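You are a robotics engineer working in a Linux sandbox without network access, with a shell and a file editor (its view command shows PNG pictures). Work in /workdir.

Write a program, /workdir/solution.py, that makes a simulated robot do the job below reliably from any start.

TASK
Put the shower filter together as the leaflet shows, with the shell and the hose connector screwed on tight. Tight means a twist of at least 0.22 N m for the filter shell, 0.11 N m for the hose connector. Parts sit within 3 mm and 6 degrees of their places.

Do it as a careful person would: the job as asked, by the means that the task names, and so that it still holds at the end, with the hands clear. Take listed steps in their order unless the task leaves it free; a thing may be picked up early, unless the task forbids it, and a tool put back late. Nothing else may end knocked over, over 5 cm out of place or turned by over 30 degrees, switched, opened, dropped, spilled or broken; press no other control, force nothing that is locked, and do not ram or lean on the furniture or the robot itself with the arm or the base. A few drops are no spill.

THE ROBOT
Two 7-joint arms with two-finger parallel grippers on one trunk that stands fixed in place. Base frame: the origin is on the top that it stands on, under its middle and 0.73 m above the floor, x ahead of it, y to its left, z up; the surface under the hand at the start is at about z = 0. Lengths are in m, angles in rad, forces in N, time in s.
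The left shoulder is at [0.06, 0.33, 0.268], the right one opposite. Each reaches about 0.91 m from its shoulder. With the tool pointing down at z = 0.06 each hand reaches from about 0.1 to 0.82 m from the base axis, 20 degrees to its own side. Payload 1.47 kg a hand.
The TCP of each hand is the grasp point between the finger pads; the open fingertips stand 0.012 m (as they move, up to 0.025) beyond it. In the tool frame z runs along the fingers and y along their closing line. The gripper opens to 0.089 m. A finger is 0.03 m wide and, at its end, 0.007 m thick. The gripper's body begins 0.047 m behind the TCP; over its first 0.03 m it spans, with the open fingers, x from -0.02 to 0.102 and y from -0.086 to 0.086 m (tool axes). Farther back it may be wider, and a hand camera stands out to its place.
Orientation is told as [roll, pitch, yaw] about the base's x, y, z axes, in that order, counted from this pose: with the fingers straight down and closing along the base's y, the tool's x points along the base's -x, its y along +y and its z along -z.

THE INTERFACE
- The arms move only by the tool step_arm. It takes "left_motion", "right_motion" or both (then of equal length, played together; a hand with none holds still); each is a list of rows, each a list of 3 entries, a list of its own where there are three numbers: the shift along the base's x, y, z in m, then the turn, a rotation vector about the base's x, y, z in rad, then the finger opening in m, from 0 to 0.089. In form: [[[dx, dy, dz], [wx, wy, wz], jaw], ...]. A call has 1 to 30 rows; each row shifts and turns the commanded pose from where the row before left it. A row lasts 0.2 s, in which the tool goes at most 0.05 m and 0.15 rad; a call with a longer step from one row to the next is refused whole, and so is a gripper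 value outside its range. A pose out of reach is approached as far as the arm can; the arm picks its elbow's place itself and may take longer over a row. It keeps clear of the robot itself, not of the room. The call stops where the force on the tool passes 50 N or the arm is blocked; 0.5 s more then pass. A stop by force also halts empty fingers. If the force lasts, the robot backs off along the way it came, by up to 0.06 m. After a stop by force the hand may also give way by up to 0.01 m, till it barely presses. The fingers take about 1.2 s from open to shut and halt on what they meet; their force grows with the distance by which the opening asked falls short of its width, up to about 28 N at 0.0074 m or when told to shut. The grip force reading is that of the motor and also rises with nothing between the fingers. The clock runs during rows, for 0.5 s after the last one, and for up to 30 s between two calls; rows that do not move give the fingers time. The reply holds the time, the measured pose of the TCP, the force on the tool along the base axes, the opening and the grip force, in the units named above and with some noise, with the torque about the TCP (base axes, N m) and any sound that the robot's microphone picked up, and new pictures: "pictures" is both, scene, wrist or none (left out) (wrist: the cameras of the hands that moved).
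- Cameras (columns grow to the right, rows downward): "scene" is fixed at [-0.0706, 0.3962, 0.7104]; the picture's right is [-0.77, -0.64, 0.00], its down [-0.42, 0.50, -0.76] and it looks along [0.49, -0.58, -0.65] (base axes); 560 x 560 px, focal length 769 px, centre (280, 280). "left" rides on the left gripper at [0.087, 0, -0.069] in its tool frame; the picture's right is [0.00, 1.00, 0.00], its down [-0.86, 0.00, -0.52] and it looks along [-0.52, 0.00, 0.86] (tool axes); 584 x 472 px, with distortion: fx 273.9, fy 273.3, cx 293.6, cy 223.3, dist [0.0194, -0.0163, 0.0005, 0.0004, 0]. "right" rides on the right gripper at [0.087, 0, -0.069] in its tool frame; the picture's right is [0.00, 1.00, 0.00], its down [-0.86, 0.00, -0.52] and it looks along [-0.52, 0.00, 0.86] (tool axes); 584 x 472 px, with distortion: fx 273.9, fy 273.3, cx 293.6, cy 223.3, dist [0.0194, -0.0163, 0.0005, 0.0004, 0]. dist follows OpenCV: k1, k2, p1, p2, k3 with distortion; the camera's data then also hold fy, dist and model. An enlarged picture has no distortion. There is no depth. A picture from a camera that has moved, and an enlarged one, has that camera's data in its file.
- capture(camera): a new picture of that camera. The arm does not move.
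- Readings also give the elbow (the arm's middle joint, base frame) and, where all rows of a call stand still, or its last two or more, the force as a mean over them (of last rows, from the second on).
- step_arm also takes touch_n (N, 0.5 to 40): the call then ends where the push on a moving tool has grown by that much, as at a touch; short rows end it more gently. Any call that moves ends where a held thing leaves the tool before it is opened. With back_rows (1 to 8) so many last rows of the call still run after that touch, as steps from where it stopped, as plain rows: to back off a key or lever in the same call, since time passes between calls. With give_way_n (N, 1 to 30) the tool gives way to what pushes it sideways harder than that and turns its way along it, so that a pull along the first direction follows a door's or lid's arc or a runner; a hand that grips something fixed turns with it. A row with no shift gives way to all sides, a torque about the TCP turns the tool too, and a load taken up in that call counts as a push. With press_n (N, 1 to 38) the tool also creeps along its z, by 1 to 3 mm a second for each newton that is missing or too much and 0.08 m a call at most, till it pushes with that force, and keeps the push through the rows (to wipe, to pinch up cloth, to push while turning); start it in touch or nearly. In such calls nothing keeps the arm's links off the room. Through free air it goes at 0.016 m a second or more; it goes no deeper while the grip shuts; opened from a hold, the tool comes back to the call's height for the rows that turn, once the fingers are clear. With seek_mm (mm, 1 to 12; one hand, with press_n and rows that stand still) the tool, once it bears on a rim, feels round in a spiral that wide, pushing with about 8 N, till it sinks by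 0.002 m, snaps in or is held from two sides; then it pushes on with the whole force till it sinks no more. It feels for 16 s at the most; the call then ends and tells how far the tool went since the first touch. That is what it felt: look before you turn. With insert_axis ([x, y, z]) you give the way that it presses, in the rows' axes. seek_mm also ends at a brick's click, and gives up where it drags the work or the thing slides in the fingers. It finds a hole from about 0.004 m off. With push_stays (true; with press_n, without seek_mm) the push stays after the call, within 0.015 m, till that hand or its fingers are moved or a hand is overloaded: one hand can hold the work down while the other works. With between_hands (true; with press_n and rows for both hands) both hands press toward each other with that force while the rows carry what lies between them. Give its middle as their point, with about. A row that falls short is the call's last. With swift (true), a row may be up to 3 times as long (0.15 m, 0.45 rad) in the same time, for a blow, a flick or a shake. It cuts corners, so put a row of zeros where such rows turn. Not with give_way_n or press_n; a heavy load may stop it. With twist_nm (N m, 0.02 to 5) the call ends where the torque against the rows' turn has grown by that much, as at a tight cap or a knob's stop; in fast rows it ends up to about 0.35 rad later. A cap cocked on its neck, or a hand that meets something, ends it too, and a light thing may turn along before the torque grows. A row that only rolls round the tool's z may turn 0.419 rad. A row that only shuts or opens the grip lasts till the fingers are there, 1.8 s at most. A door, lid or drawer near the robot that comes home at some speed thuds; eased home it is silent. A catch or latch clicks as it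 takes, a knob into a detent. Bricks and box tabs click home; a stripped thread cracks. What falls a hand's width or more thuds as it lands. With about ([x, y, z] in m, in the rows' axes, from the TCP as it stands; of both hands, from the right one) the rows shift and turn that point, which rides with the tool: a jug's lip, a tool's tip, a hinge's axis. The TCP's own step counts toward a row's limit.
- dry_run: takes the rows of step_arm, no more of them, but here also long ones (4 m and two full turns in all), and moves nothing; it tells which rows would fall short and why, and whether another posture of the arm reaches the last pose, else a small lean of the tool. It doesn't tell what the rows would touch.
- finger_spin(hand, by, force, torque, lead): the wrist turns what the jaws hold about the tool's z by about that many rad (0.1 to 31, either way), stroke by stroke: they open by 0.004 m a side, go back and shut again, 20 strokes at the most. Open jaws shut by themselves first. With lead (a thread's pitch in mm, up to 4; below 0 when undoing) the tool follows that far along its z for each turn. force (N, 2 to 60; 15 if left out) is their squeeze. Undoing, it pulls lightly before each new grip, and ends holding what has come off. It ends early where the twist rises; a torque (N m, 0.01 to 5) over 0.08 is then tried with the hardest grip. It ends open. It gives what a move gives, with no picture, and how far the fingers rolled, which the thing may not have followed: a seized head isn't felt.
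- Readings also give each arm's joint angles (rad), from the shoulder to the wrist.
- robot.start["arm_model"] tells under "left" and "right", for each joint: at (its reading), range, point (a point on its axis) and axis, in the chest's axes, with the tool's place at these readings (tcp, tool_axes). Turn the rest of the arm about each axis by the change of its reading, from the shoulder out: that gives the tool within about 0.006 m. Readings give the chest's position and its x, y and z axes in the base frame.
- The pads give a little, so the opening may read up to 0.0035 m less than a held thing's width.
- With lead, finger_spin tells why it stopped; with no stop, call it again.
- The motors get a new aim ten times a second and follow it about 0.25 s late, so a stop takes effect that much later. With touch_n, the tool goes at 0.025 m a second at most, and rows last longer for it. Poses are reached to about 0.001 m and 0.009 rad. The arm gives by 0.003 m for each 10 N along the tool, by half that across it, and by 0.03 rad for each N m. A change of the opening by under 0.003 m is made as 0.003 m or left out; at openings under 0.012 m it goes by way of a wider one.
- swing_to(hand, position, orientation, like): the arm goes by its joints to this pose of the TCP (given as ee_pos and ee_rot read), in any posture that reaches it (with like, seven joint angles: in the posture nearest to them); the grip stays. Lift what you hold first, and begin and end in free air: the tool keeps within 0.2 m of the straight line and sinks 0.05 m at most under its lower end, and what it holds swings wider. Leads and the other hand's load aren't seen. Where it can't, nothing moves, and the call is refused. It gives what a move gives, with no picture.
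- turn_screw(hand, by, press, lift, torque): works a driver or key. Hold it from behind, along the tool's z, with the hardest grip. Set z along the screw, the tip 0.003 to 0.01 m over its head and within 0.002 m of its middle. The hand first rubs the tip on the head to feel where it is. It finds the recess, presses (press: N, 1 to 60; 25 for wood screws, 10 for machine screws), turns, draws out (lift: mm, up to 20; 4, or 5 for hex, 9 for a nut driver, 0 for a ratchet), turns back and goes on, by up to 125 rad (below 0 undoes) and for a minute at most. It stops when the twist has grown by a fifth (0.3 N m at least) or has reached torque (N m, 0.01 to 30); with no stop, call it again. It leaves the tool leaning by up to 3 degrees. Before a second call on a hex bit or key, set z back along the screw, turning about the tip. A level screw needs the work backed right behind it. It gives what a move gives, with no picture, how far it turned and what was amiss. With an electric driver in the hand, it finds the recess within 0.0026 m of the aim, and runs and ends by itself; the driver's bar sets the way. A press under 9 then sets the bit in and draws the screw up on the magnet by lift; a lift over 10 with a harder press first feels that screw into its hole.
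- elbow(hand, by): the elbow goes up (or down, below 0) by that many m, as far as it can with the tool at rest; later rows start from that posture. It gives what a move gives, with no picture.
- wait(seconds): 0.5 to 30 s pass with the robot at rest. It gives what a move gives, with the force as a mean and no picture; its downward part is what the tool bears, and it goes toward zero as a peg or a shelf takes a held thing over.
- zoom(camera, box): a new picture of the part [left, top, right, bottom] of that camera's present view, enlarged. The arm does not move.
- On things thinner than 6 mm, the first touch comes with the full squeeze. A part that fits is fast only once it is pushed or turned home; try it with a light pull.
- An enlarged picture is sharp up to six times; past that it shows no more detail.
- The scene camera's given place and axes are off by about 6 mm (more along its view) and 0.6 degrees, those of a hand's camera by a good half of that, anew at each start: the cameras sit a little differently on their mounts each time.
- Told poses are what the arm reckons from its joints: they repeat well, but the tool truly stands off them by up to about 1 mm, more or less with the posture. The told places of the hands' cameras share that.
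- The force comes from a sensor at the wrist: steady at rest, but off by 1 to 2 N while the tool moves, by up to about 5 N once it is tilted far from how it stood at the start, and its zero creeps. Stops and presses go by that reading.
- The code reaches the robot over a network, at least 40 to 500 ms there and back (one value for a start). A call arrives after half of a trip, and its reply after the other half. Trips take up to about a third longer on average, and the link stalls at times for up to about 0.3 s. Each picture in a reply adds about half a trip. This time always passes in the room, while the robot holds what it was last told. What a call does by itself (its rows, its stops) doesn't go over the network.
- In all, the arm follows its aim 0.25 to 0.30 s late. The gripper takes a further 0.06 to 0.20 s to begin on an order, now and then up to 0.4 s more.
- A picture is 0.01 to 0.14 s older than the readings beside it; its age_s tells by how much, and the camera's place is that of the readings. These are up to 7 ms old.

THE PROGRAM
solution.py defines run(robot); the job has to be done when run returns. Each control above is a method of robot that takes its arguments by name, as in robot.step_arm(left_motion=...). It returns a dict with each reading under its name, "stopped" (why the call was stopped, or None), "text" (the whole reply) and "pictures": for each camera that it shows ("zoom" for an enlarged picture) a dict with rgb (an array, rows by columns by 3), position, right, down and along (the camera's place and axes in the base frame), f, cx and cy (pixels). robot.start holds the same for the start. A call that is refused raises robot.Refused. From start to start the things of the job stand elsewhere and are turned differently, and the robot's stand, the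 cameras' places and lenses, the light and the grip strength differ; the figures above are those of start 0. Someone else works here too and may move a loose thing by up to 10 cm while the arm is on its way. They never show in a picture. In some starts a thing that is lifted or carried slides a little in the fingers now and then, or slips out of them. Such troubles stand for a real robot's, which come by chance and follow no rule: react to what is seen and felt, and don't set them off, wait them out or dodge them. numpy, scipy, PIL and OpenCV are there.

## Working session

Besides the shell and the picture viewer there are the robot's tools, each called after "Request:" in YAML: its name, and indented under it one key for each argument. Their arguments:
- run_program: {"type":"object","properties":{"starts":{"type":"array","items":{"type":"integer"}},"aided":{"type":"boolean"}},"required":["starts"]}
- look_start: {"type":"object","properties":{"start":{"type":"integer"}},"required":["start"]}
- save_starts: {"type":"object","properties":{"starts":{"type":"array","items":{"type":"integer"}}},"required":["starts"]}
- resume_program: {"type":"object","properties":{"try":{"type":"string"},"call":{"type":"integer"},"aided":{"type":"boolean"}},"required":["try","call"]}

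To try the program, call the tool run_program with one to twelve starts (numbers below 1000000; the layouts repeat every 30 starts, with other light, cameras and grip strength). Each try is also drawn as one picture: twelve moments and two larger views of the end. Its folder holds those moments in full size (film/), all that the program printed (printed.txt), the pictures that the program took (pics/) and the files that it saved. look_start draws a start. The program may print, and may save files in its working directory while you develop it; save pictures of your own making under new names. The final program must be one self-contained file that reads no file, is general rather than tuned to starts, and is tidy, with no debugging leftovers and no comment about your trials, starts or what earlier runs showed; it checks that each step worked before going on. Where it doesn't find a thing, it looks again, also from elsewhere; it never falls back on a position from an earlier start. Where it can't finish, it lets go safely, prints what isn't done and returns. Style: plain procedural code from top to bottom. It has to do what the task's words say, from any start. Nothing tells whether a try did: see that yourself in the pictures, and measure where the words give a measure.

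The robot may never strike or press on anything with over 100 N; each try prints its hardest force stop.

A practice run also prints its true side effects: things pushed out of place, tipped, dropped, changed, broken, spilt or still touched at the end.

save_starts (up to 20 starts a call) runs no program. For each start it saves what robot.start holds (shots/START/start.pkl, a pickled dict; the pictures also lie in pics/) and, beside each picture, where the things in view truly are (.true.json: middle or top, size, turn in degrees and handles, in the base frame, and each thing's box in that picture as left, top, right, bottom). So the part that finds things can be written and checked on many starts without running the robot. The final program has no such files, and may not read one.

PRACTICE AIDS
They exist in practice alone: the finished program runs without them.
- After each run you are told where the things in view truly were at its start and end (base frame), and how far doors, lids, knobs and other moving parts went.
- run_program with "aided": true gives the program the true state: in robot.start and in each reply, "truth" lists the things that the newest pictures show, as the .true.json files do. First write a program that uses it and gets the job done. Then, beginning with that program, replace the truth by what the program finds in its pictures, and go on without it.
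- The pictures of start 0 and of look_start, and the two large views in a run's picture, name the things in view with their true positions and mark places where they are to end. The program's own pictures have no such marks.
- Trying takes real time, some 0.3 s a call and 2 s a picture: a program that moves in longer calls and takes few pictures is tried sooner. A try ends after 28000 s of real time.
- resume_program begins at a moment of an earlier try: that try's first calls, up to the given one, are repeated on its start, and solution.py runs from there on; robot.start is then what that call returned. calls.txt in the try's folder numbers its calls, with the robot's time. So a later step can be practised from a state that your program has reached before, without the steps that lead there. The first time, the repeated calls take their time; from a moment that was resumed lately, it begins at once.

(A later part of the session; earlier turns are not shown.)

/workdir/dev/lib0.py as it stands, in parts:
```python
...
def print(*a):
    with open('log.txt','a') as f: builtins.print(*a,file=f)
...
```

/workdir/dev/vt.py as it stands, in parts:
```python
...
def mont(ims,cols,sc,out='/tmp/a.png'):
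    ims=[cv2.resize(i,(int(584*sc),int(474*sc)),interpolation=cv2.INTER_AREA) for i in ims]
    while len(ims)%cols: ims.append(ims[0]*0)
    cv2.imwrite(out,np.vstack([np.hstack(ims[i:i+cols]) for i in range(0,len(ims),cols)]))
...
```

```bash
cd /workdir && cat src/d_move.py src/e_find.py
```

```text
# ---------------------------------------------------------------- moving

def reading(job, hand, name):
    return job.reply[f"{hand}_{name}"]


def joints_of(job, hand):
    return np.array(reading(job, hand, "joint angles"))


def tool_of(job, hand):
    rot = Rotation.from_euler("xyz", reading(job, hand, "ee_rot")).as_matrix() @ TOOL_DOWN
    return np.array(reading(job, hand, "ee_pos")), rot


def shifted(tool, by):
    return tool[0] + by, tool[1]


def step(job, hand, shift=(0, 0, 0), spin=(0, 0, 0), rows=1, **options):
    """Shift and turn a hand in equal rows, keeping track of its commanded pose. Tells why it stopped, if it did."""
    row = [(np.array(shift) / rows).tolist(), (np.array(spin) / rows).tolist(), float(job.jaw[hand])]
    job.reply = job.robot.step_arm(**{f"{hand}_motion": [row] * rows}, **options)
    if job.reply["stopped"] or "press_n" in options or "out of reach" in job.reply["text"]:
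        job.aim[hand] = tool_of(job, hand)
    else:
        job.aim[hand] = job.aim[hand][0] + shift, turn(spin) @ job.aim[hand][1]
    return job.reply["stopped"]


def move(job, hand, tool, pace=0.02, **options):
    """Go straight to a tool pose, `pace` metres a row."""
    shift, spin = tool[0] - job.aim[hand][0], turn_vector(tool[1] @ job.aim[hand][1].T)
    rows = 1 + int(max(np.linalg.norm(shift) / pace, np.linalg.norm(spin) / 0.14))
    return step(job, hand, shift, spin, min(rows, 30), **options)


def grip(job, hand, jaw):
    job.jaw[hand] = jaw
    step(job, hand)
    return reading(job, hand, "gripper_width")


def swing(job, hand, joints, depth=0):
    """Go by the joints, in as many legs as it takes for each to be nearly straight."""
    line = np.linspace(joints_of(job, hand), joints, 9)
    places, rots = forward(job.arm[hand], line)[:2]
    bow = abs(places - np.linspace(places[0], places[-1], 9)).max()
    if depth > 2 or (bow < 0.12 and places[:, 2].min() > places[[0, -1], 2].min() - 0.03):
        try:
            job.reply = job.robot.swing_to(hand=hand, position=places[-1].tolist(), like=joints.tolist(),
                                           orientation=Rotation.from_matrix(rots[-1] @ TOOL_DOWN).as_euler("xyz").tolist())
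            job.aim[hand] = tool_of(job, hand) if job.reply["stopped"] else (places[-1], rots[-1])
            if job.reply["stopped"]:
                raise Setback(f"the {hand} arm was stopped on its way")
            return
        except job.robot.Refused:
            if depth > 2:
                raise Setback(f"the {hand} arm cannot go the way planned") from None
    swing(job, hand, line[4], depth + 1)
    swing(job, hand, joints, depth + 1)


def travel(job, hand, tools):
    """Bring a hand by a free way to the first tool pose, ready to run through the others. False if there is none."""
    for goal in postures(job, hand, tools)[:12:3]:
        way = route(job, hand, goal)
        if way is not None:
            for a, b in zip(way, way[1:]):
                if abs(b - a).max() > 0.01:
                    swing(job, hand, b)
            return True
    return False


def tool_down(position, bearing):
    """The tool pointing down, its camera on the side given by `bearing`."""
    return np.array(position, float), frame(-UP, direction(bearing))


def park(job, hand):
    tool = tool_down([0.33, SIDE[hand] * 0.52, 0.33], SIDE[hand] * 0.6)
    if np.linalg.norm(tool_of(job, hand)[0] - tool[0]) > 0.02 and not travel(job, hand, [tool]):
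        raise Setback(f"the {hand} arm has no free way to the side")


def look(job, hand, point, radius):
    """An enlarged picture of the surroundings of a point by a hand's camera, or None if it is out of view."""
    tool = tool_of(job, hand)
    x, y, z = ((point - tool[0]) @ tool[1] - CAMERA_PLACE[:3]) @ CAMERA_TILT[:3, :3].T
    at, half = np.array([293, 223]) + 274 * np.array([y, -x]) / max(z, 0.03), 274 * radius / max(z, 0.03)
    box = np.clip([at - [1.2 * half, half], at + [1.2 * half, half]], 0, [584, 472]).astype(int)
    return zoom(job, hand, box.ravel().tolist()) if min(box[1] - box[0]) > 30 else None


def zoom(job, hand, box):
    picture = job.robot.zoom(camera=hand, box=box)["pictures"]["zoom"]
    return make_view(picture, tool_of(job, hand), reading(job, hand, "gripper_width"), job.mount[hand])


# ---------------------------------------------------------------- finding things

def likeness(view, colour):
    """0 to 1 for each pixel: how much it is of this colour."""
    if colour not in view:
        smooth = cv2.GaussianBlur(view["log"], (0, 0), 0.8)
        a, b, width = (np.array(value, np.float32) for value in COLOURS[colour])
        offset = smooth[..., [0, 2]] - smooth[..., 1:2] - a
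        offset -= np.clip(offset @ (b - a) / ((b - a) @ (b - a)), 0, 1)[..., None] * (b - a)
        view[colour] = 1 / (1 + ((offset ** 2).sum(-1) / (1.7 * width) ** 2) ** 2)
    return view[colour]


def edge_maps(view, slack):
    """Edge clearness for eight directions, spread by `slack` pixels."""
    if ("edges", 0) not in view:
        gx, gy = gradients(view)
        view["edges", 0] = np.array([edge_strength(gx, gy, np.float32(np.cos(a)), np.float32(np.sin(a)), 0.05)
                                     for a in np.arange(8) * np.pi / 8])
    if ("edges", slack) not in view:
        disc = cv2.getStructuringElement(cv2.MORPH_ELLIPSE, (2 * slack + 1,) * 2)
        view["edges", slack] = np.array([cv2.dilate(cv2.blur(m, (3, 3)), disc) for m in view["edges", 0]])
    return view["edges", slack]


def rate(name, pose, views, others, shifts=np.zeros((1, 3)), slack=0.0):
    """0 to 1 for each shift of a pose: how well the part's edges and colours agree with the pictures."""
    points, colours, outward = surface(name, pose, 0.004)
    centre, sums = middle(name, pose), {}
    for view in views:
        if not in_picture(view, centre, -20):
            continue
        moved = (project(view, centre + shifts) - project(view, centre))[:, None] + 0.5
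        _, pixels, normals = seen_edges(name, pose, view, others, 0.003)
        u, v = np.clip(pixels + moved, 0, view["size"] - 1).astype(int).transpose(2, 0, 1)
        ways = np.round(np.arctan2(normals[:, 1], normals[:, 0]) * 8 / np.pi).astype(int) % 8
        sums.setdefault("edge", []).append(edge_maps(view, round(slack * scale_at(view, centre)))[ways, v, u])
        seen = ((unit(camera(view)[0] - points) * outward).sum(1) > 0.3) & (colours != "")
        seen[seen] = visible(view, points[seen], {**others, name: pose})
        for colour in set(colours[seen]):
            pixels = project(view, points[seen & (colours == colour)])
            u, v = np.clip(pixels + moved, 0, view["size"] - 1).astype(int).transpose(2, 0, 1)
            sums.setdefault(colour, []).append(likeness(view, colour)[v, u])
    if len(sums) < 2:
        return np.zeros(len(shifts))
    edges, tints = np.hstack(sums.pop("edge")), [np.hstack(values) for values in sums.values()]
    weights = [min(tint.shape[1], 30) for tint in tints]
    tint = np.exp(np.average([np.log(tint.mean(1) + 0.01) for tint in tints], 0, weights))
    return edges.sum(1) / (edges.shape[1] + 8) * tint


def support(job, points):
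    """The height of the table, the board or its rails under points."""
    at, axes, half = job.boxes["rails"]
    return np.where(np.all((abs((points - at) @ axes) < half * 0.8)[..., :2], axis=-1), half[2], ground(job, points))


def resting_poses(job, name, spot):
    """The ways in which a part may rest with its middle over a spot."""
    symmetric = name in ("cartridge", "ring")
    axes = [UP] + [direction(a, 0.35) for a in np.arange(6) * np.pi / 3] + ([] if symmetric else [-UP])
    axes += [direction(a, LYING_TILT[name]) for a in np.arange(10 if symmetric else 20) * np.pi / 10]
    axes += [direction(a, 2.6) for a in np.arange(8) * np.pi / 4] if name == "shell" else []
    spot = np.array([spot[0], spot[1], support(job, spot)])
    return [(spot + UP * rest_height(name, axis) - axis * HEIGHT[name] / 2, axis) for axis in axes]


def search(name, poses, views, others, reach):
    """The best rating and pose that can be had from these poses, shifted by up to `reach` and then fitted."""
    grid = np.arange(-round(reach / 0.003), round(reach / 0.003) + 1) * 0.003
    shifts = np.array(list(itertools.product(grid, grid, [0])))
    ratings = np.array([rate(name, pose, views, others, shifts, 0.0018) for pose in poses])
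    best = 0.0, poses[0]
    for i in np.argsort(-ratings.max(1))[:4]:
        if ratings[i].max() > max(0.6 * ratings.max(), 0.03):
            pose = poses[i][0] + shifts[ratings[i].argmax()], poses[i][1]
            near = [view for view in views if in_picture(view, middle(name, pose), -20)]
            pose = fit(name, pose, near, others)
            best = max(best, (rate(name, pose, near, others)[0], pose), key=lambda entry: entry[0])
    return best


def plan_view(views, points, colour, hidden=None):
    """How much a grid of points is of a colour, as a mean over the pictures that show them."""
    total, count = np.zeros(points.shape[:2], np.float32), np.full(points.shape[:2], 1e-3, np.float32)
    for view in views:
        seen = visible(view, points.reshape(-1, 3), {}).reshape(total.shape)
        image = likeness(view, colour).copy()
        for body in hidden or []:
            hull = cv2.convexHull(np.clip(project(view, body), -2e4, 2e4).astype(np.int32))
            cv2.fillConvexPoly(image, hull, 0)
            cv2.polylines(image, [hull], True, 0, 7)
        total += seen * sample(image, project(view, points))
        count += seen
    return total / count


def table_grid(height):
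    x, y = np.mgrid[0.06:0.66:0.003, -0.72:0.72:0.003]
    return np.stack([x, y, np.full_like(x, height)], -1)


def patch(views, colour, height):
    """Middle, axes and half size of the largest patch of a colour; its y axis runs along its length."""
    points = table_grid(height)
    labels, count = ndimage.label(ndimage.binary_opening(plan_view(views, points, colour) > 0.4, iterations=2))
    if not count:
        return None
    largest = labels == 1 + np.bincount(labels.ravel())[1:].argmax()
    centre, size, degrees = cv2.minAreaRect(points[largest][:, :2].astype(np.float32))
    yaw = (np.radians(degrees + 90 * (size[0] > size[1])) + np.pi / 2) % np.pi - np.pi / 2
    return np.array([*centre, 0]), turn(UP * yaw), np.array([min(size) / 2, max(size) / 2, height])


def find_leaflet(views):
    """The middle of the leaflet's foot and its axes: where a white strip of its width begins."""
    points = table_grid(0.0)
    white, best = plan_view(views, points, "white"), (-1.0, None)
    pivot = np.array(white.shape[::-1]) / 2
    for degrees in range(-25, 26):
        warp = cv2.getRotationMatrix2D(pivot, degrees, 1)
        strips = cv2.blur(cv2.warpAffine(white, warp, white.shape[::-1]), (round(LEAFLET[1] / 0.003), 5))
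        rise = strips[5:] - strips[:-5]
        row, column = np.unravel_index(rise.argmax(), rise.shape)
        j, i = cv2.invertAffineTransform(warp) @ [column, row + 2.5, 1]
        place = points[0, 0] + 0.003 * np.array([i, j, 0]), turn(-UP * np.radians(degrees))
        best = max(best, (rise.max(), place), key=lambda entry: entry[0])
    return best[1] if best[0] > 0.25 else None


def find_furniture(job, views):
    board, cloth, leaflet = patch(views, "teal", BOARD_TOP), patch(views, "yellow", 0.015), find_leaflet(views)
    if board is None or leaflet is None or abs(board[2][:2] - BOARD_HALF).max() > 0.025:
        return False
    job.board, job.leaflet = board[:2], leaflet
    job.boxes["rails"] = board[0] + board[1] @ RAILS[0], board[1], RAILS[1]
    if cloth is not None and cloth[2][1] > 0.03:
        job.boxes["cloth"] = cloth[0], cloth[1], cloth[2] + [0.005, 0.005, 0.035]
    return True


def likely_spots(job, name, views, others):
    """Where the part's main colour shows, other than on things that are accounted for."""
    points = table_grid(0.007 + min(HEIGHT[name], 0.06) / 2)
    face = np.array([[x, y * LEAFLET[1], z] for x, z in ((0, 0), (0.15, LEAFLET[2])) for y in (-0.51, 0.51)])
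    hidden = [job.leaflet[0] + face @ job.leaflet[1].T] + [surface(*body, 0.008)[0] for body in others.items()]
    heat = cv2.GaussianBlur(plan_view(views, points, MAIN_COLOUR[name], hidden), (0, 0), RADIUS[name] * 0.75 / 0.003)
    wood = ndimage.binary_opening(plan_view(views, points, "wood") > 0.4, iterations=3)
    table = cv2.fillConvexPoly(np.zeros(wood.shape, np.uint8), cv2.convexHull(cv2.findNonZero(np.uint8(wood))), 1)
    free = ndimage.binary_erosion(table, iterations=5)
    free &= np.minimum(box_distance(points, *MAST[1]), leaflet_distance(job, points) + 0.01) > 0.015
    for arm in job.arm.values():
        free &= np.linalg.norm((points - arm.point[0])[..., :2], axis=-1) > 0.1
    peaks = free & (heat == ndimage.maximum_filter(heat, 11)) & (heat > 0.02)
    return points[peaks][np.argsort(-heat[peaks])[:6]]


def nearest_view(views, point):
    return min(views, key=lambda view: np.linalg.norm(camera(view)[0] - point) - in_picture(view, point, 45))


def find_part(job, name, views, others):
    """Rating and pose of a part anywhere on the table, or on the cup if it is the next to go there."""
    found = [(0.0, None)]
    for spot in likely_spots(job, name, views, others):
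        view = nearest_view(views, spot)
        poses = resting_poses(job, name, spot)
        for i, pose in enumerate(poses):
            poses[i] = along_ray(view, (pose[0] + spot - middle(name, pose), pose[1]), pose[0][2])
        rating, pose = search(name, poses, [view], others, 0.027)
        low = support(job, middle(name, pose)) + rest_height(name, pose[1]) - pose[1][2] * HEIGHT[name] / 2
        found.append((rating, along_ray(view, pose, low)))
    if [name] == ORDER[job.stage:][:1] and STAGES[job.stage] in others:
        foot = others[STAGES[job.stage]][0]
        found.append(search(name, poses_on_cup(name, foot), [nearest_view(views, foot)], others, 0.009))
    return max(found, key=lambda entry: entry[0])


def along_ray(view, pose, height):
    """A pose slid along the line of sight till its foot is at this height."""
    ray = pose[0] - camera(view)[0]
    return pose[0] + ray * (height - pose[0][2]) / ray[2], pose[1]


def poses_on_cup(name, foot):
    """The ways in which a part may sit on the cup: home, too high or cocked."""
    axes = [UP] + [direction(a, 0.27) for a in np.arange(8) * np.pi / 4]
    return [(foot + UP * (SEAT[name] + HEIGHT[name] / 2 + high) - axis * HEIGHT[name] / 2, axis)
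            for high in (0, 0.009, 0.02, 0.032, 0.048) for axis in (axes if high else [UP])]


def survey(job):
    """Look over the table with both hands, from other places if need be, and find all that is not yet fitted."""
    rank = ["cartridge", "ring", "shell", "strainer", "connector"]
    wanted = [STAGES[job.stage]] + [name for name in rank if name in ORDER[job.stage:]]
    found = {}
    for _ in STATIONS:
        x, y, z, bearing = STATIONS[job.surveys % len(STATIONS)]
        job.surveys += 1
        hands = sorted(SIDE, key=lambda hand: SIDE[hand] * tool_of(job, hand)[0][1])
        hands = [hand for hand in hands if travel(job, hand, [tool_down([x, SIDE[hand] * y, z], SIDE[hand] * bearing)])]
        views = []
        for hand in hands:
            grip(job, hand, OPEN)
            views += [zoom(job, hand, box) for box in ([0, 0, 330, 280], [254, 0, 584, 280])]
        if not job.boxes and not find_furniture(job, views):
            continue
        for name in wanted:
            if name not in found:
                rating, pose = find_part(job, name, views, found)
                found.update({name: pose} if rating > SEEN else {})
        job.parts.update(found)
        if len(found) == len(wanted):
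            break
    job.parts = found
    for name in [STAGES[job.stage]] + ORDER[job.stage:][:1]:
        if name not in found:
            raise Setback(f"the {name} is not to be seen")


def besides(job, name):
    return {other: pose for other, pose in job.parts.items() if other != name}


def stands(pose):
    return angle(pose[1], UP) < 0.06 and pose[0][2] < 0.022


def refine(job, name, poses, views, reach):
    """Rating and pose of a part near known poses; a standing part is put level on what it stands on."""
    rating, pose = search(name, poses, views, besides(job, name), reach)
    if name in ("cartridge", "ring") and pose[1][2] < 0:
        pose = pose[0] + pose[1] * HEIGHT[name], -pose[1]
    if stands(pose):
        tops = support(job, pose[0] + 0.008 * np.array([direction(a) for a in np.arange(6)]))
        pose = along_ray(views[0], (pose[0], UP), tops[abs(tops - pose[0][2]).argmin()])
        pose = fit(name, pose, views, besides(job, name), LEVEL)[0], UP
    return rating, pose


def examine(job, hand, name):
    """Measure a part from where the hand is, with a second look from beside if it does not stand plainly."""
    centre = middle(name, job.parts[name])
    views = [look(job, hand, centre, 0.07)]
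    if views[0] is None:
        raise Setback(f"the {name} is out of view")
    rating, pose = refine(job, name, [job.parts[name]], views, 0.015)
    if rating < CLEAR or not stands(pose):
        here = job.aim[hand]
        asides = [shifted(here, here[1][:, 1] * side + UP * 0.02) for side in (0.06, -0.06)]
        aside = max(asides, key=lambda tool: hand_clearance(job, tool, job.jaw[hand]))
        if hand_clearance(job, aside, job.jaw[hand]) > 0.01 and not job.held[hand]:
            move(job, hand, aside)
            views += filter(None, [look(job, hand, centre, 0.07)])
            move(job, hand, here)
        rating, pose = refine(job, name, [pose] + resting_poses(job, name, centre), views, 0.027)
    if rating < SEEN:
        raise Setback(f"the {name} is not where it was seen")
    job.parts[name] = pose


def examine_neighbours(job, hand, name):
    near = [other for other, pose in besides(job, name).items() if np.linalg.norm(pose[0] - job.parts[name][0]) < 0.14]
    views = [zoom(job, hand, [60, 0, 524, 380])] if near else []
    for other in near:
        rating, pose = refine(job, other, [job.parts[other]], views, 0.015)
        if rating > CLEAR and stands(pose):
            job.parts[other] = pose


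def calibrate(job, hand):
    """Find how a hand's camera sits on its mount, from looks at one standing part from all round."""
    def fitness(name):
        foot, axis = job.parts[name]
        doubt = (angle(axis, UP) > 0.15) + (abs(board_margin(job, foot)) < 0.02) + (name == "connector") / 2
        return doubt + np.linalg.norm(foot - [0.27, SIDE[hand] * 0.1, 0])

    name = min(job.parts, key=fitness)
    foot, views, poses = job.parts[name][0], [], []
    park(job, OTHER[hand])
    for bearing, ahead, aside, high in ((-1.3, 0, 0, 0.24), (-0.4, 0.04, 0.06, 0.15), (0.6, -0.03, -0.05, 0.16),
                                        (1.6, 0.03, 0, 0.14), (2.7, 0, 0.04, 0.2), (2.9, 0, -0.04, 0.14)):
        tool = tool_down(foot + UP * high, -SIDE[hand] * bearing)
        if travel(job, hand, [shifted(tool, tool[1] @ [ahead, aside, 0])]):
            view = look(job, hand, middle(name, job.parts[name]), 0.06)
            rating, pose = refine(job, name, [(foot, UP)], [view], 0.018)
            if rating < SEEN:
                raise Setback(f"the {name} is not where it was seen")
            views.append(view)
            poses.append(pose)
    if len(views) < 3:
        raise Setback(f"the {hand} hand cannot look round the {name}")
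    pose = np.mean([pose[0] for pose in poses], 0), unit(np.mean([pose[1] for pose in poses], 0))
    if stands(pose):
        pose = np.array([*pose[0][:2], support(job, pose[0])]), UP
    reaches = 0.004, 0.004, 0.003, 0.002, 0.0015, 0.001, 0.0007, 0.0005, 0.0005
    pose = fit(name, pose, views, besides(job, name), LEVEL if stands(pose) else FREE, job.mount[hand], reaches)
    if min(rate(name, pose, [view], besides(job, name), slack=0.0007)[0] for view in views) < SEEN:
        job.mount[hand][:] = 0
        raise Setback(f"the looks at the {name} do not agree")
    job.parts[name] = pose
```

```bash
cd /workdir && cat dev/vt.py dev/fake.py dev/tdet.py dev/exp5.py dev/mont.py; ls runs; ls runs/016_start0 runs/012_start1
```

```text
import pickle,glob,sys,time
for f in sorted(glob.glob('/workdir/src/[a-z]_*.py')): exec(compile(open(f).read(),f,'exec'))
np.set_printoptions(precision=2,suppress=True,linewidth=170)
NM={'cup':'filter cup','strainer':'strainer','cartridge':'pleated cartridge','ring':'sealing ring','shell':'filter shell','connector':'hose connector'}
def tdict(t):
    if not t: return {}
    return {x['name']:x for x in (t if isinstance(t,list) else t['things'])}
def draw(view,bodies,others={}):
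    im=(np.exp(view['log'])-20).clip(0,255).astype(np.uint8)[...,::-1].copy()
    for n,p in bodies.items():
        for u in seen_edges(n,p,view,{**others,**bodies},0.002)[1]: cv2.circle(im,(int(u[0]*16),int(u[1]*16)),14,(255,0,255),-1,cv2.LINE_AA,4)
    return im
def mont(ims,cols,sc,out='/tmp/a.png'):
    ims=[cv2.resize(i,(int(584*sc),int(474*sc)),interpolation=cv2.INTER_AREA) for i in ims]
    while len(ims)%cols: ims.append(ims[0]*0)
    cv2.imwrite(out,np.vstack([np.hstack(ims[i:i+cols]) for i in range(0,len(ims),cols)]))
import json
def start_views(s):
    st=pickle.load(open(f'/workdir/shots/{s}/start.pkl','rb')); T={}; out=[]
    for c in ('scene','left','right'): T.update(tdict(json.load(open(f'/workdir/shots/{s}/pics/000_{c}.true.json'))))
    for h in ('left','right'):
        job=SimpleNamespace(reply=st); out.append(make_view(st['pictures'][h],tool_of(job,h),0.089,np.zeros(6)))
    return out,T,st
def tpose(T,n): return np.array(T[NM[n]]['centre'])-UP*HEIGHT[n]/2,UP
exec(open('/workdir/dev/vt.py').read())
def truth_job(s):
    vs,T,st=start_views(s)
    job = SimpleNamespace(reply=dict(st), parts={n:tpose(T,n) for n in NM}, boxes={}, arm={h: load_arm(st, h) for h in SIDE}, mount={h: np.zeros(6) for h in SIDE},
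                          held=dict.fromkeys(SIDE), jaw=dict.fromkeys(SIDE, 0.089),stage=0,surveys=0)
    b=T['teal work board']; R=turn(UP*np.radians(b['yaw']+90)); job.board=np.array(b['centre'])*[1,1,0],R
    job.boxes['rails']=job.board[0]+R@RAILS[0],R,RAILS[1]
    b=T['shower filter leaflet']; R=turn(UP*np.radians(b['yaw']+90)); job.leaflet=np.array(b['centre'])*[1,1,0]-R[:,0]*0.0965,R
    if 'face cloth' in T: job.boxes['cloth']=np.array(T['face cloth']['centre'])*[1,1,0]+[.01,0,0],np.eye(3),np.array([.06,.125,.05])
    job.aim = {h: tool_of(job, h) for h in SIDE}
    return job
def setq(job,h,q):
    p,R=forward(job.arm[h],q[None])[:2]; job.reply.update({h+'_joint angles':list(q),h+'_ee_pos':p[0],h+'_ee_rot':Rotation.from_matrix(R[0]@TOOL_DOWN).as_euler('xyz')}); job.aim[h]=p[0],R[0]
def swing(job,h,q,depth=0): setq(job,h,q); LEGS.append(job.aim[h][0])
LEGS=[]
exec(open('dev/fake.py').read())
ims=[]
for d in sys.argv[1:]:
    s=int(d.split('start')[1]); pics=pickle.load(open(d+'/pics.pkl','rb'))
    tj=truth_job(s%30); job=truth_job(s%30); job.parts={}; job.boxes={}; T=start_views(s%30)[1]
    views=[make_view(z,z['tcp'],0.089,np.zeros(6)) for z in pics]
    t=time.time(); ok=find_furniture(job,views)
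    yaw=lambda R:np.degrees(np.arctan2(R[1,0],R[0,0]))
    print(s,ok,'board',(job.board[0]-tj.board[0])[:2]*1000,'%.1f'%(yaw(job.board[1])-yaw(tj.board[1])),'leaf',(job.leaflet[0]-tj.leaflet[0])[:2]*1000,'%.1f %.1f'%(yaw(job.leaflet[1]),yaw(tj.leaflet[1])),job.boxes.get('cloth',[0,0,0])[::2],'%.1fs'%(time.time()-t))
    for n in ('cup','cartridge','ring','shell','strainer','connector'):
        t=time.time(); r,p=find_part(job,n,views,job.parts)
        if p is None: print('   ',n,'none'); continue
        job.parts[n]=p; print('    %-9s %.2f'%(n,r),(middle(n,p)-T[NM[n]]['centre'])*1000,'tilt %.0f/%d'%(np.degrees(angle(p[1],UP)),T[NM[n]]['tilt']),'%.1fs'%(time.time()-t))
    for v in views:
        im=draw(v,job.parts); at,ax,half=job.boxes['rails']
        cv2.polylines(im,[project(v,at+(np.array([[1,1,1],[1,-1,1],[-1,-1,1],[-1,1,1]])*half)@ax.T).astype(np.int32)],True,(0,255,255)); ims.append(im)
mont(ims[:8],4,0.8)
import pickle
def new_job(robot):
    start = robot.start
    job = SimpleNamespace(robot=robot, reply=start, parts={}, boxes={}, board=(np.array([0.3, 0, 0]), np.eye(3)),
                          leaflet=(np.array([0.7, 0, 0]), np.eye(3)),
                          arm={h: load_arm(start, h) for h in SIDE}, mount={h: np.zeros(6) for h in SIDE},
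                          held=dict.fromkeys(SIDE), jaw=dict.fromkeys(SIDE, 0.089))
    job.aim = {h: tool_of(job, h) for h in SIDE}
    return job
def run(robot):
    job=new_job(robot); out=[]
    for h in SIDE: step(job,h,[-0.04,0,0.1],rows=3)
    for h in SIDE: print(travel(job,h,[tool_down([0.41,SIDE[h]*0.2,0.42],0)]), joints_of(job,h).round(2))
    for h in SIDE:
        for box in ([0,0,330,280],[254,0,584,280]):
            r=robot.zoom(camera=h,box=box); z=dict(r['pictures']['zoom']); z.update(hand=h,tcp=tool_of(job,h),truth=r.get('truth')); out.append(z)
    pickle.dump(out,open('pics.pkl','wb'))
import sys
from PIL import Image, ImageDraw
# mont.py out cols scale files...
out,cols,sc=sys.argv[1],int(sys.argv[2]),float(sys.argv[3]); fs=sys.argv[4:]
ims=[Image.open(f).convert('RGB') for f in fs]
ims=[i.resize((int(i.width*sc),int(i.height*sc)),Image.LANCZOS) for i in ims]
w=max(i.width for i in ims);h=max(i.height for i in ims)
M=Image.new('RGB',(w*cols,h*((len(ims)+cols-1)//cols)))
for k,i in enumerate(ims):
    ImageDraw.Draw(i).text((2,2),'/'.join(fs[k].split('/')[-2:]),fill=(255,0,255))
    M.paste(i,(w*(k%cols),h*(k//cols)))
M.save(out)
003_start1
004_start1
005_start1
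006_start1
007_start1
008_start1
009_start1
010_start3
011_start27
011_start6
012_start0
012_start1
012_start17
012_start24
013_start25
013_start9
014_start4
015_start4
016_start0
016_start12
016_start17
016_start2
016_start24
016_start26
runs/012_start1:
calls.txt
film
film.png
log.txt
pics
pics.pkl
printed.txt
solution.py

runs/016_start0:
calls.txt
film
film.png
pics
pics.pkl
printed.txt
solution.py
```

```bash
cd /workdir && cat dev/exp3.py dev/exp2.py dev/lib0.py | head -200
```

```text
CUP='filter cup'
def pick(h,n,z,j,up,R,dest,R2=None):
    for t in range(3):
        truth(); c=C(n)
        swing(h,[c[0],c[1],0.2],R); grip(h,j); c=C(n)
        go(h,[c[0],c[1],0.17],R)
        go(h,[c[0],c[1],z],R,v=0.02); grip(h,0)
        if go(h,[c[0],c[1],up],R,v=0.02)['stopped']: continue
        if go(h,[*C(dest)[:2],up],R if R2 is None else R2,v=0.02)['stopped']: continue
        return
def hold():
    c=C(CUP); a=np.radians(-80);t=np.radians(9)
    R=axes([np.cos(a)*np.cos(t),np.sin(a)*np.cos(t),-np.sin(t)],[0,0,1])
    ref=np.array([-0.4,1.1,0.95,2.55,2.27,0.7,2.3])
    p=np.array([c[0],c[1],0.034])-R[:,2]*0.010; p[2]=0.035
    pre=p-R[:,2]*0.06
    q,e=ik('left',pre+[0,0,0.12],R,ref,ref=ref)
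    swing('left',pre+[0,0,0.12],R,q)
    go('left',pre,R,v=0.03); go('left',p,R,v=0.02); grip('left',0); tr(CUP)
def run(robot):
    init(robot); load_model(robot.start); truth()
    var=int(round(C(CUP)[0]*1000))%2
    park('left'); h='right'; R=rpy(0,0,-1.57)
    for n,z,j,up in [('strainer',0.07,0.03,0.135),('pleated cartridge',0.072,0.07,0.16)]:
        pick(h,n,z,j,up,R,CUP)
        step(h,[0,0,-0.08],n=16,touch_n=3); tr(n,CUP)
        grip(h,j); step(h,[0,0,0.07],n=2)
    n='sealing ring'; truth(); c=C(n); R=rpy(0,0,np.radians(S['T'][n]['yaw']+90))
    R=rpy(0,0,-1.57)
    swing(h,[c[0],c[1],0.18],R); grip(h,0.02)
    go(h,[c[0],c[1],0.0435],R,v=0.02)
    for j in (0.026,0.029,0.032,0.035): grip(h,j)
    step(h,[0,0,0.095],n=8); tr(n)
    truth(); d=C(CUP)-C(n); d[2]=0; step(h,d,n=10);  d=C(CUP)-C(n); d[2]=0; step(h,d)
    step(h,[0,0,-0.02],n=8,touch_n=1.5); tr(n,CUP)
    grip(h,0.02); tr(n,CUP); step(h,[0,0,0.02],n=2); cup=C(CUP); zoom(h,cup+[0,0,.03],0.05,'w1')
    R=rpy(0,0,-0.2)
    go(h,cup+[0,0,0.1],R); grip(h,0.048)
    go(h,cup+[0,0,0.047],R,touch_n=1.5,v=0.003); tr(n,CUP)
    for k in range(4):
        step(h,w=[0,0,-0.8],n=6,press_n=3); tr(n,CUP)
    step(h,[0,0,0.06],n=3); tr(n,CUP)
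    zoom(h,cup+[0,0,.025],0.045,'w2')
    if C(n)[2]>0.056: return
    for n,z,j,up,dest,tq in (('filter shell',0.058,0.07,0.16,CUP,0.33),('hose connector',0.038,0.04,0.17,'filter shell',0.165)):
        R=rpy(0,0,np.radians(100+40))
        pick(h,n,z,j+0.01,up,rpy(0,0,3.14) if C(n)[0]<0.36 else rpy(0,0,2.2),dest,R); truth(n,dest)
        if dest==CUP:
            hold(); d=C(CUP)-C(n); d[2]=0; step(h,d)
        zoom('left',C(CUP)+[0,0,.02],0.045,'h0'+n[0])
        step(h,[0,0,-0.07],n=14,touch_n=3); tr(n,CUP)
        step(h,n=4,press_n=8); tr(n,CUP)
        for s in range(24):
            r=step(h,w=[0,0,-1.4],n=10,press_n=6,twist_nm=tq); tr(n,CUP); show('   hold','left')
            p=pose(h)[0]
            if r['stopped']: break
            grip(h,j)
            go(h,p,R,w=0.14); grip(h,0)
        upd(robot.wait(seconds=0.5)); show('wait',h)
        zoom('left',C(CUP)+[0,0,.02],0.045,'h1'+n[0])
        grip(h,j); zoom(h,C(n),0.05,'w3'+n[0]); step(h,[0,0,0.1],n=3); tr(n,CUP)
PICS=[]
def snap(h,box,tag):
    r=S['robot'].zoom(camera=h,box=[int(b) for b in box]); z=dict(r['pictures']['zoom']); z.update(hand=h,tag=tag,truth=r['truth'],tcp=pose(h)); upd(dict(S['r'],truth=r['truth'])); PICS.append(z)
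def close(h,P,rad,tag):
    c=cam(h); u=proj(c,P); s=rad*c['f']/((np.asarray(P)-c['position'])@c['along'])
    snap(h,[max(0,u[0]-s),max(0,u[1]-s),min(584,u[0]+s),min(472,u[1]+s)],tag)
def run(robot):
    init(robot); load_model(robot.start)
    hs=['left','right'] if pose('left')[0][1]+pose('right')[0][1]<0 else ['right','left']
    for h in hs:
        s=1 if h=='left' else -1
        go(h,[0.36,s*max(0.22,s*pose(h)[0][1]),0.35])
    for h in hs:
        s=1 if h=='left' else -1
        swing(h,[0.34,0.2*s,0.36],axes([0.15,0,-1],[1,0,0]))
    for h in hs:
        snap(h,[0,0,320,259],'over'); snap(h,[264,0,584,259],'over')
    if abs(C('filter cup')[0]-0.286)<.001:
        swing('left',[0.4,0.3,0.35],axes([-0.3,-0.5,-0.4],[0,0,-1])); snap('left',[0,0,584,472],'mast')
        park('left'); h='right'
        for n in ['filter cup','strainer','sealing ring','filter shell','hose connector','pleated cartridge']:
            c=C(n)
            for k,(yaw,tilt) in enumerate(((0,0),(-1.57,0),(3.14,0),(1.9,0),(-1.57,0.6),(2.3,0.65))):
                if n=='strainer' and k==0 or n=='pleated cartridge' and k==4: continue
                R=rpy(0,-tilt,yaw)
                p=c-R[:,2]*0.14 if not tilt else c-R@np.array([0.087-0.22*0.5,0,-0.069+0.22*0.86])
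                try:
                    swing(h,[p[0],p[1],0.2],R); go(h,p); close(h,c,0.045,n); go(h,[p[0],p[1],0.2])
                except robot.Refused as e: print(e)
    pickle.dump(PICS,open('pics.pkl','wb'))
import numpy as np, cv2, pickle
from scipy.spatial.transform import Rotation as Rot
from PIL import Image
R0=np.diag([-1.,1.,-1.])
S={}
def upd(r):
    S['r']=r
    if r.get('truth'):
        t=r['truth']
        if isinstance(t,dict): t=t.get('things',[])
        for x in t: S.setdefault('T',{})[x['name']]=x
    return r
def pose(h):
    r=S['r']; return np.array(r[h+'_ee_pos']), Rot.from_euler('xyz',r[h+'_ee_rot']).as_matrix()@R0
def rpy(r,p,y): return Rot.from_euler('xyz',[r,p,y]).as_matrix()@R0
def rows(h,p,R,jaw,v=0.045,w=0.14,n=None):
    p0,Rc=pose(h)
    if p is None: p=p0
    if R is None: R=Rc
    d=np.array(p)-p0; rv=Rot.from_matrix(R@Rc.T).as_rotvec()
    n=n or max(1,int(np.ceil(max(np.linalg.norm(d)/v,np.linalg.norm(rv)/w))))
    return [[(d/n).tolist(),(rv/n).tolist(),jaw]]*n
def show(tag,h):
    r=S['r']; print(tag,h,'t',r['t'],r[h+'_ee_pos'],r[h+'_ee_rot'],'F',r[h+'_wrist_force'],'M',r[h+'_moment'],'w',r[h+'_gripper_width'],'g',r[h+'_grasp_force'],np.round(r[h+'_joint angles'],2).tolist() if tag=='swing' else '','STOP' if r['stopped'] else '',r['stopped'] or '')
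    ex=[l for l in r['text'].split('\n') if not l.startswith(('t:','left_','right_','chest','left joints','right joints'))]
    if ex: print('    ',ex)
def go(h,p=None,R=None,jaw=None,v=0.045,w=0.14,**k):
    if jaw is None: jaw=S.get(h+'jaw',0.089)
    S[h+'jaw']=jaw
    rr=rows(h,p,R,jaw,v,w)
    for i in range(0,len(rr),30):
        r=upd(S['robot'].step_arm(**{h+'_motion':rr[i:i+30]},**k))
        if r['stopped']: break
    show('go',h)
    return r
def cam(h):
    p,R=pose(h)
    return dict(position=p+R@np.array([0.087,0,-0.069]),right=R@np.array([0,1.,0]),down=R@np.array([-0.8557,0,-0.5175]),along=R@np.array([-0.5175,0,0.8557]),f=273.9,cx=293.6,cy=223.3)
def proj(c,P):
    d=np.asarray(P)-c['position']; z=d@c['along']
    return np.stack([c['cx']+c['f']*(d@c['right'])/z,c['cy']+c.get('fy',c['f'])*(d@c['down'])/z],-1)
def zoom(h,P,rad,name):
    c=cam(h) if h!='scene' else S['robot'].start['pictures']['scene']
    u=proj(c,P); s=rad*c['f']/((np.asarray(P)-c['position'])@c['along'])
    box=[max(0,int(u[0]-s)),max(0,int(u[1]-s)),min(560,int(u[0]+s)),min(472 if h!="scene" else 560,int(u[1]+s))]
    try: r=S['robot'].zoom(camera=h,box=box)
    except S['robot'].Refused as e: print('refused',e); return
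    z=r['pictures']['zoom']
    z=dict(z); z['truth']=r.get('truth'); z['tcp']=pose(h) if h!='scene' else None
    Image.fromarray(z['rgb']).save(name+'.png'); pickle.dump(z,open(name+'.pkl','wb'))
    return z
def init(robot):
    S['robot']=robot; upd(robot.start)
import builtins
def print(*a):
    with open('log.txt','a') as f: builtins.print(*a,file=f)
def show(tag,h):
    r=S['r']; f=lambda v,k=1,n=1:' '.join('%.*f'%(n,x*k) for x in v)
    ex=[l[:230] for l in r['text'].split('\n') if not l.startswith(('t:','left_','right_','chest','left joints','right joints'))]
    ex=[e.split('; the commanded pose')[0].replace('the force on the tool changed by as much as was asked','TOUCH') for e in ex]
    print(tag,h[0],'%.0f'%r['t'],'|',f(r[h+'_ee_pos'],1000),'|',f(r[h+'_ee_rot'],1,2),'|F',f(r[h+'_wrist_force']),'|Mz',r[h+'_moment'][2],'w%.1f g%.0f'%(r[h+'_gripper_width']*1000,r[h+'_grasp_force']),*ex)
```

View /workdir/start0/pics/000_scene.png

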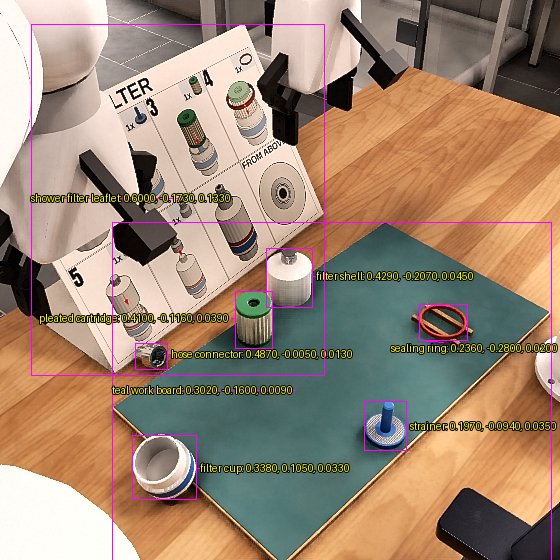

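```bash
cd /workdir && cat > /tmp/v.py <<'E'
exec(open('dev/vt.py').read())
pics=pickle.load(open('runs/012_start1/pics.pkl','rb'))
print([p['tag'] for p in pics])
sel=[p for p in pics if p['tag'] not in('over','mast')]
ims=[p['rgb'][...,::-1] for p in sel]
idx=[0,4,5,6,10,11,15,17,21,23,27,29]
mont([ims[i] for i in idx],4,0.6)
E
python /tmp/v.py; cat dev/lib1.py; cat dev/exp4.py; tail -30 runs/015_start4/log.txt
```

```text
['over', 'over', 'over', 'over', 'mast', 'filter cup', 'filter cup', 'filter cup', 'filter cup', 'filter cup', 'filter cup', 'strainer', 'strainer', 'strainer', 'strainer', 'sealing ring', 'sealing ring', 'sealing ring', 'sealing ring', 'sealing ring', 'sealing ring', 'filter shell', 'filter shell', 'filter shell', 'filter shell', 'filter shell', 'filter shell', 'hose connector', 'hose connector', 'hose connector', 'hose connector', 'hose connector', 'pleated cartridge', 'pleated cartridge', 'pleated cartridge', 'pleated cartridge', 'pleated cartridge']
def joints(h): return np.array(S['r'][h+'_joint angles'])
def posture(h,p,R):
    m=AM[h]; d=np.array(p)-m['point'][0]; az=np.arctan2(d[1],d[0])*m['axis'][0][2]
    best=None
    for q7 in (-2,0,2):
        ref=np.array([az,0,0,2.0,0,1.1,q7]); q,e=ik(h,np.array(p,float),R,ref)
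        for k in range(3):
            ref=q.copy(); ref[2]=0; ref[4]=0; q,e=ik(h,np.array(p,float),R,q,ref=ref,n=20)
        c=e*1e3+abs(q[6])*.2+abs(q[2])
        if best is None or c<best[0]: best=(c,q)
    return best[1]
def swing(h,p,R,q=None):
    if q is None: q=posture(h,p,R)
    upd(S['robot'].swing_to(hand=h,position=[float(x) for x in p],orientation=Rot.from_matrix(R@R0).as_euler('xyz').tolist(),like=[float(x) for x in q])); show('swing',h)
def grip(h,j,n=2):
    S[h+'jaw']=j
    upd(S['robot'].step_arm(**{h+'_motion':[[[0,0,0],[0,0,0],j]]*n})); show('grip',h)
def step(h,d=(0,0,0),w=(0,0,0),n=1,tag='step',**k):
    r=upd(S['robot'].step_arm(**{h+'_motion':[[[float(x)/n for x in d],[float(x)/n for x in w],S.get(h+'jaw',0.089)]]*n},**k)); show(tag,h); return r
def truth(*names):
    for c in ('scene',S.get('h','right')):
        r=S['robot'].capture(camera=c)
        for x in (r['truth'] if isinstance(r['truth'],list) else r['truth']['things']): S['T'][x['name']]=x
    for n in names: print('   TRUE',n,*[S['T'][n][k] for k in('centre','yaw','tilt')])
def C(n): return np.array(S['T'][n]['centre'])
def park(h):
    s=1 if h=='left' else -1
    swing(h,[0.3,0.45*s,0.25],rpy(0,0,s*1.57))
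def aim(h): return S.get('aim'+h) or pose(h)
def step(h,d=(0,0,0),w=(0,0,0),n=1,tag='step',**k):
    p,R=aim(h)
    r=upd(S['robot'].step_arm(**{h+'_motion':[[[float(x)/n for x in d],[float(x)/n for x in w],S.get(h+'jaw',0.089)]]*n},**k)); show(tag,h)
    S['aim'+h]=pose(h) if r['stopped'] or 'press_n' in k or 'give_way_n' in k else (p+d,Rot.from_rotvec(w).as_matrix()@R)
    return r
def go(h,p=None,R=None,jaw=None,v=0.045,w=0.14,**k):
    if jaw is not None: S[h+'jaw']=jaw
    p0,Rc=aim(h); d=np.array(p0 if p is None else p)-p0; rv=Rot.from_matrix((Rc if R is None else R)@Rc.T).as_rotvec()
    n=min(30,max(1,int(np.ceil(max(np.linalg.norm(d)/v,np.linalg.norm(rv)/w)))))
    return step(h,d,rv,n,'go',**k)
_sw=swing
def swing(h,p,R,q=None):
    _sw(h,p,R,q); S['aim'+h]=(np.array(p,float),R)
def tr(*names):
    print('   TRUE',*[x for n in names for x in [n[-4:]]+[S['T'][n][k] for k in('centre','yaw','tilt')]])
def swingq(h,q,n=3):
    q0=joints(h)
    for i in range(1,n+1):
        qi=q0+(q-q0)*i/n; p,R,_,_=fk(h,qi); print('seg',p.round(3),qi.round(2)); swing(h,p,R,qi)
def run(robot):
    init(robot); load_model(robot.start)
    park('left')
    a=np.radians(-90);t=np.radians(-10)
    R=axes([np.cos(a)*np.cos(t),np.sin(a)*np.cos(t),-np.sin(t)],[0,0,1])
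    ref=np.array([-0.4,1.1,0.95,2.55,2.27,0.7,2.3]); p=np.array([0.28,0.0,0.24])
    swing('right',[0.28,-0.25,0.18],rpy(0,0,3.14))
    q,e=ik('left',p,R,ref,ref=ref); print(q,e); swingq('left',q,4)
    out=[]
    for yaw,j in ((3.14,0.06),(4.71,0.06),(4.71,0.02),(4.71,0.089),(3.14,0.04),(1.57,0.04)):
        go('right',None,rpy(0,0,yaw),j); grip('right',j)
        z=zoom('left',np.array([0.28,-0.25,0.27]),0.13,'g'); z['other']=pose('right'); z['jaw']=j; z['q']=joints('right'); out.append(z)
    pickle.dump(out,open('hand.pkl','wb'))
swing l 2 | 299.4 450.3 249.6 | -0.00 0.00 1.57 |F -0.2 -0.4 -0.2 |Mz -0.01 w88.7 g0
swing r 7 | 280.0 -250.1 179.7 | 0.00 -0.00 3.14 |F -0.3 -0.3 0.1 |Mz 0.0 w88.7 g0
[-1.30602361  1.16436092  1.61299215  2.84992572  1.64078215  0.55294507
  3.05433   ] 0.17302814575708952
seg [0.322 0.347 0.106] [-0.65 -0.26  0.38  2.66  0.39  1.1  -0.75]
swing l 9 | 322.4 346.9 105.4 | 0.39 -0.16 2.91 |F -0.6 0.0 -0.3 |Mz 0.03 w88.7 g0
seg [0.289 0.204 0.029] [-0.87  0.21  0.79  2.72  0.81  0.92  0.52]
swing l 12 | 294.2 206.0 31.5 | -0.13 -0.86 -1.78 |F 4.4 4.7 9.2 |Mz 0.27 w90.1 g2
seg [0.267 0.061 0.082] [-1.09  0.69  1.2   2.79  1.23  0.73  1.79]
swing l 13 | 298.4 187.4 34.8 | -0.37 -0.84 -1.42 |F -2.2 -0.3 5.0 |Mz 0.06 w88.3 g0 stops so far: 1, the hardest at 50 N stopped (left hand): the force on the tool passed its limit at 50 N (the readings are from after the stop)
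seg [ 0.28 -0.    0.24] [-1.31  1.16  1.61  2.85  1.64  0.55  3.05]
```

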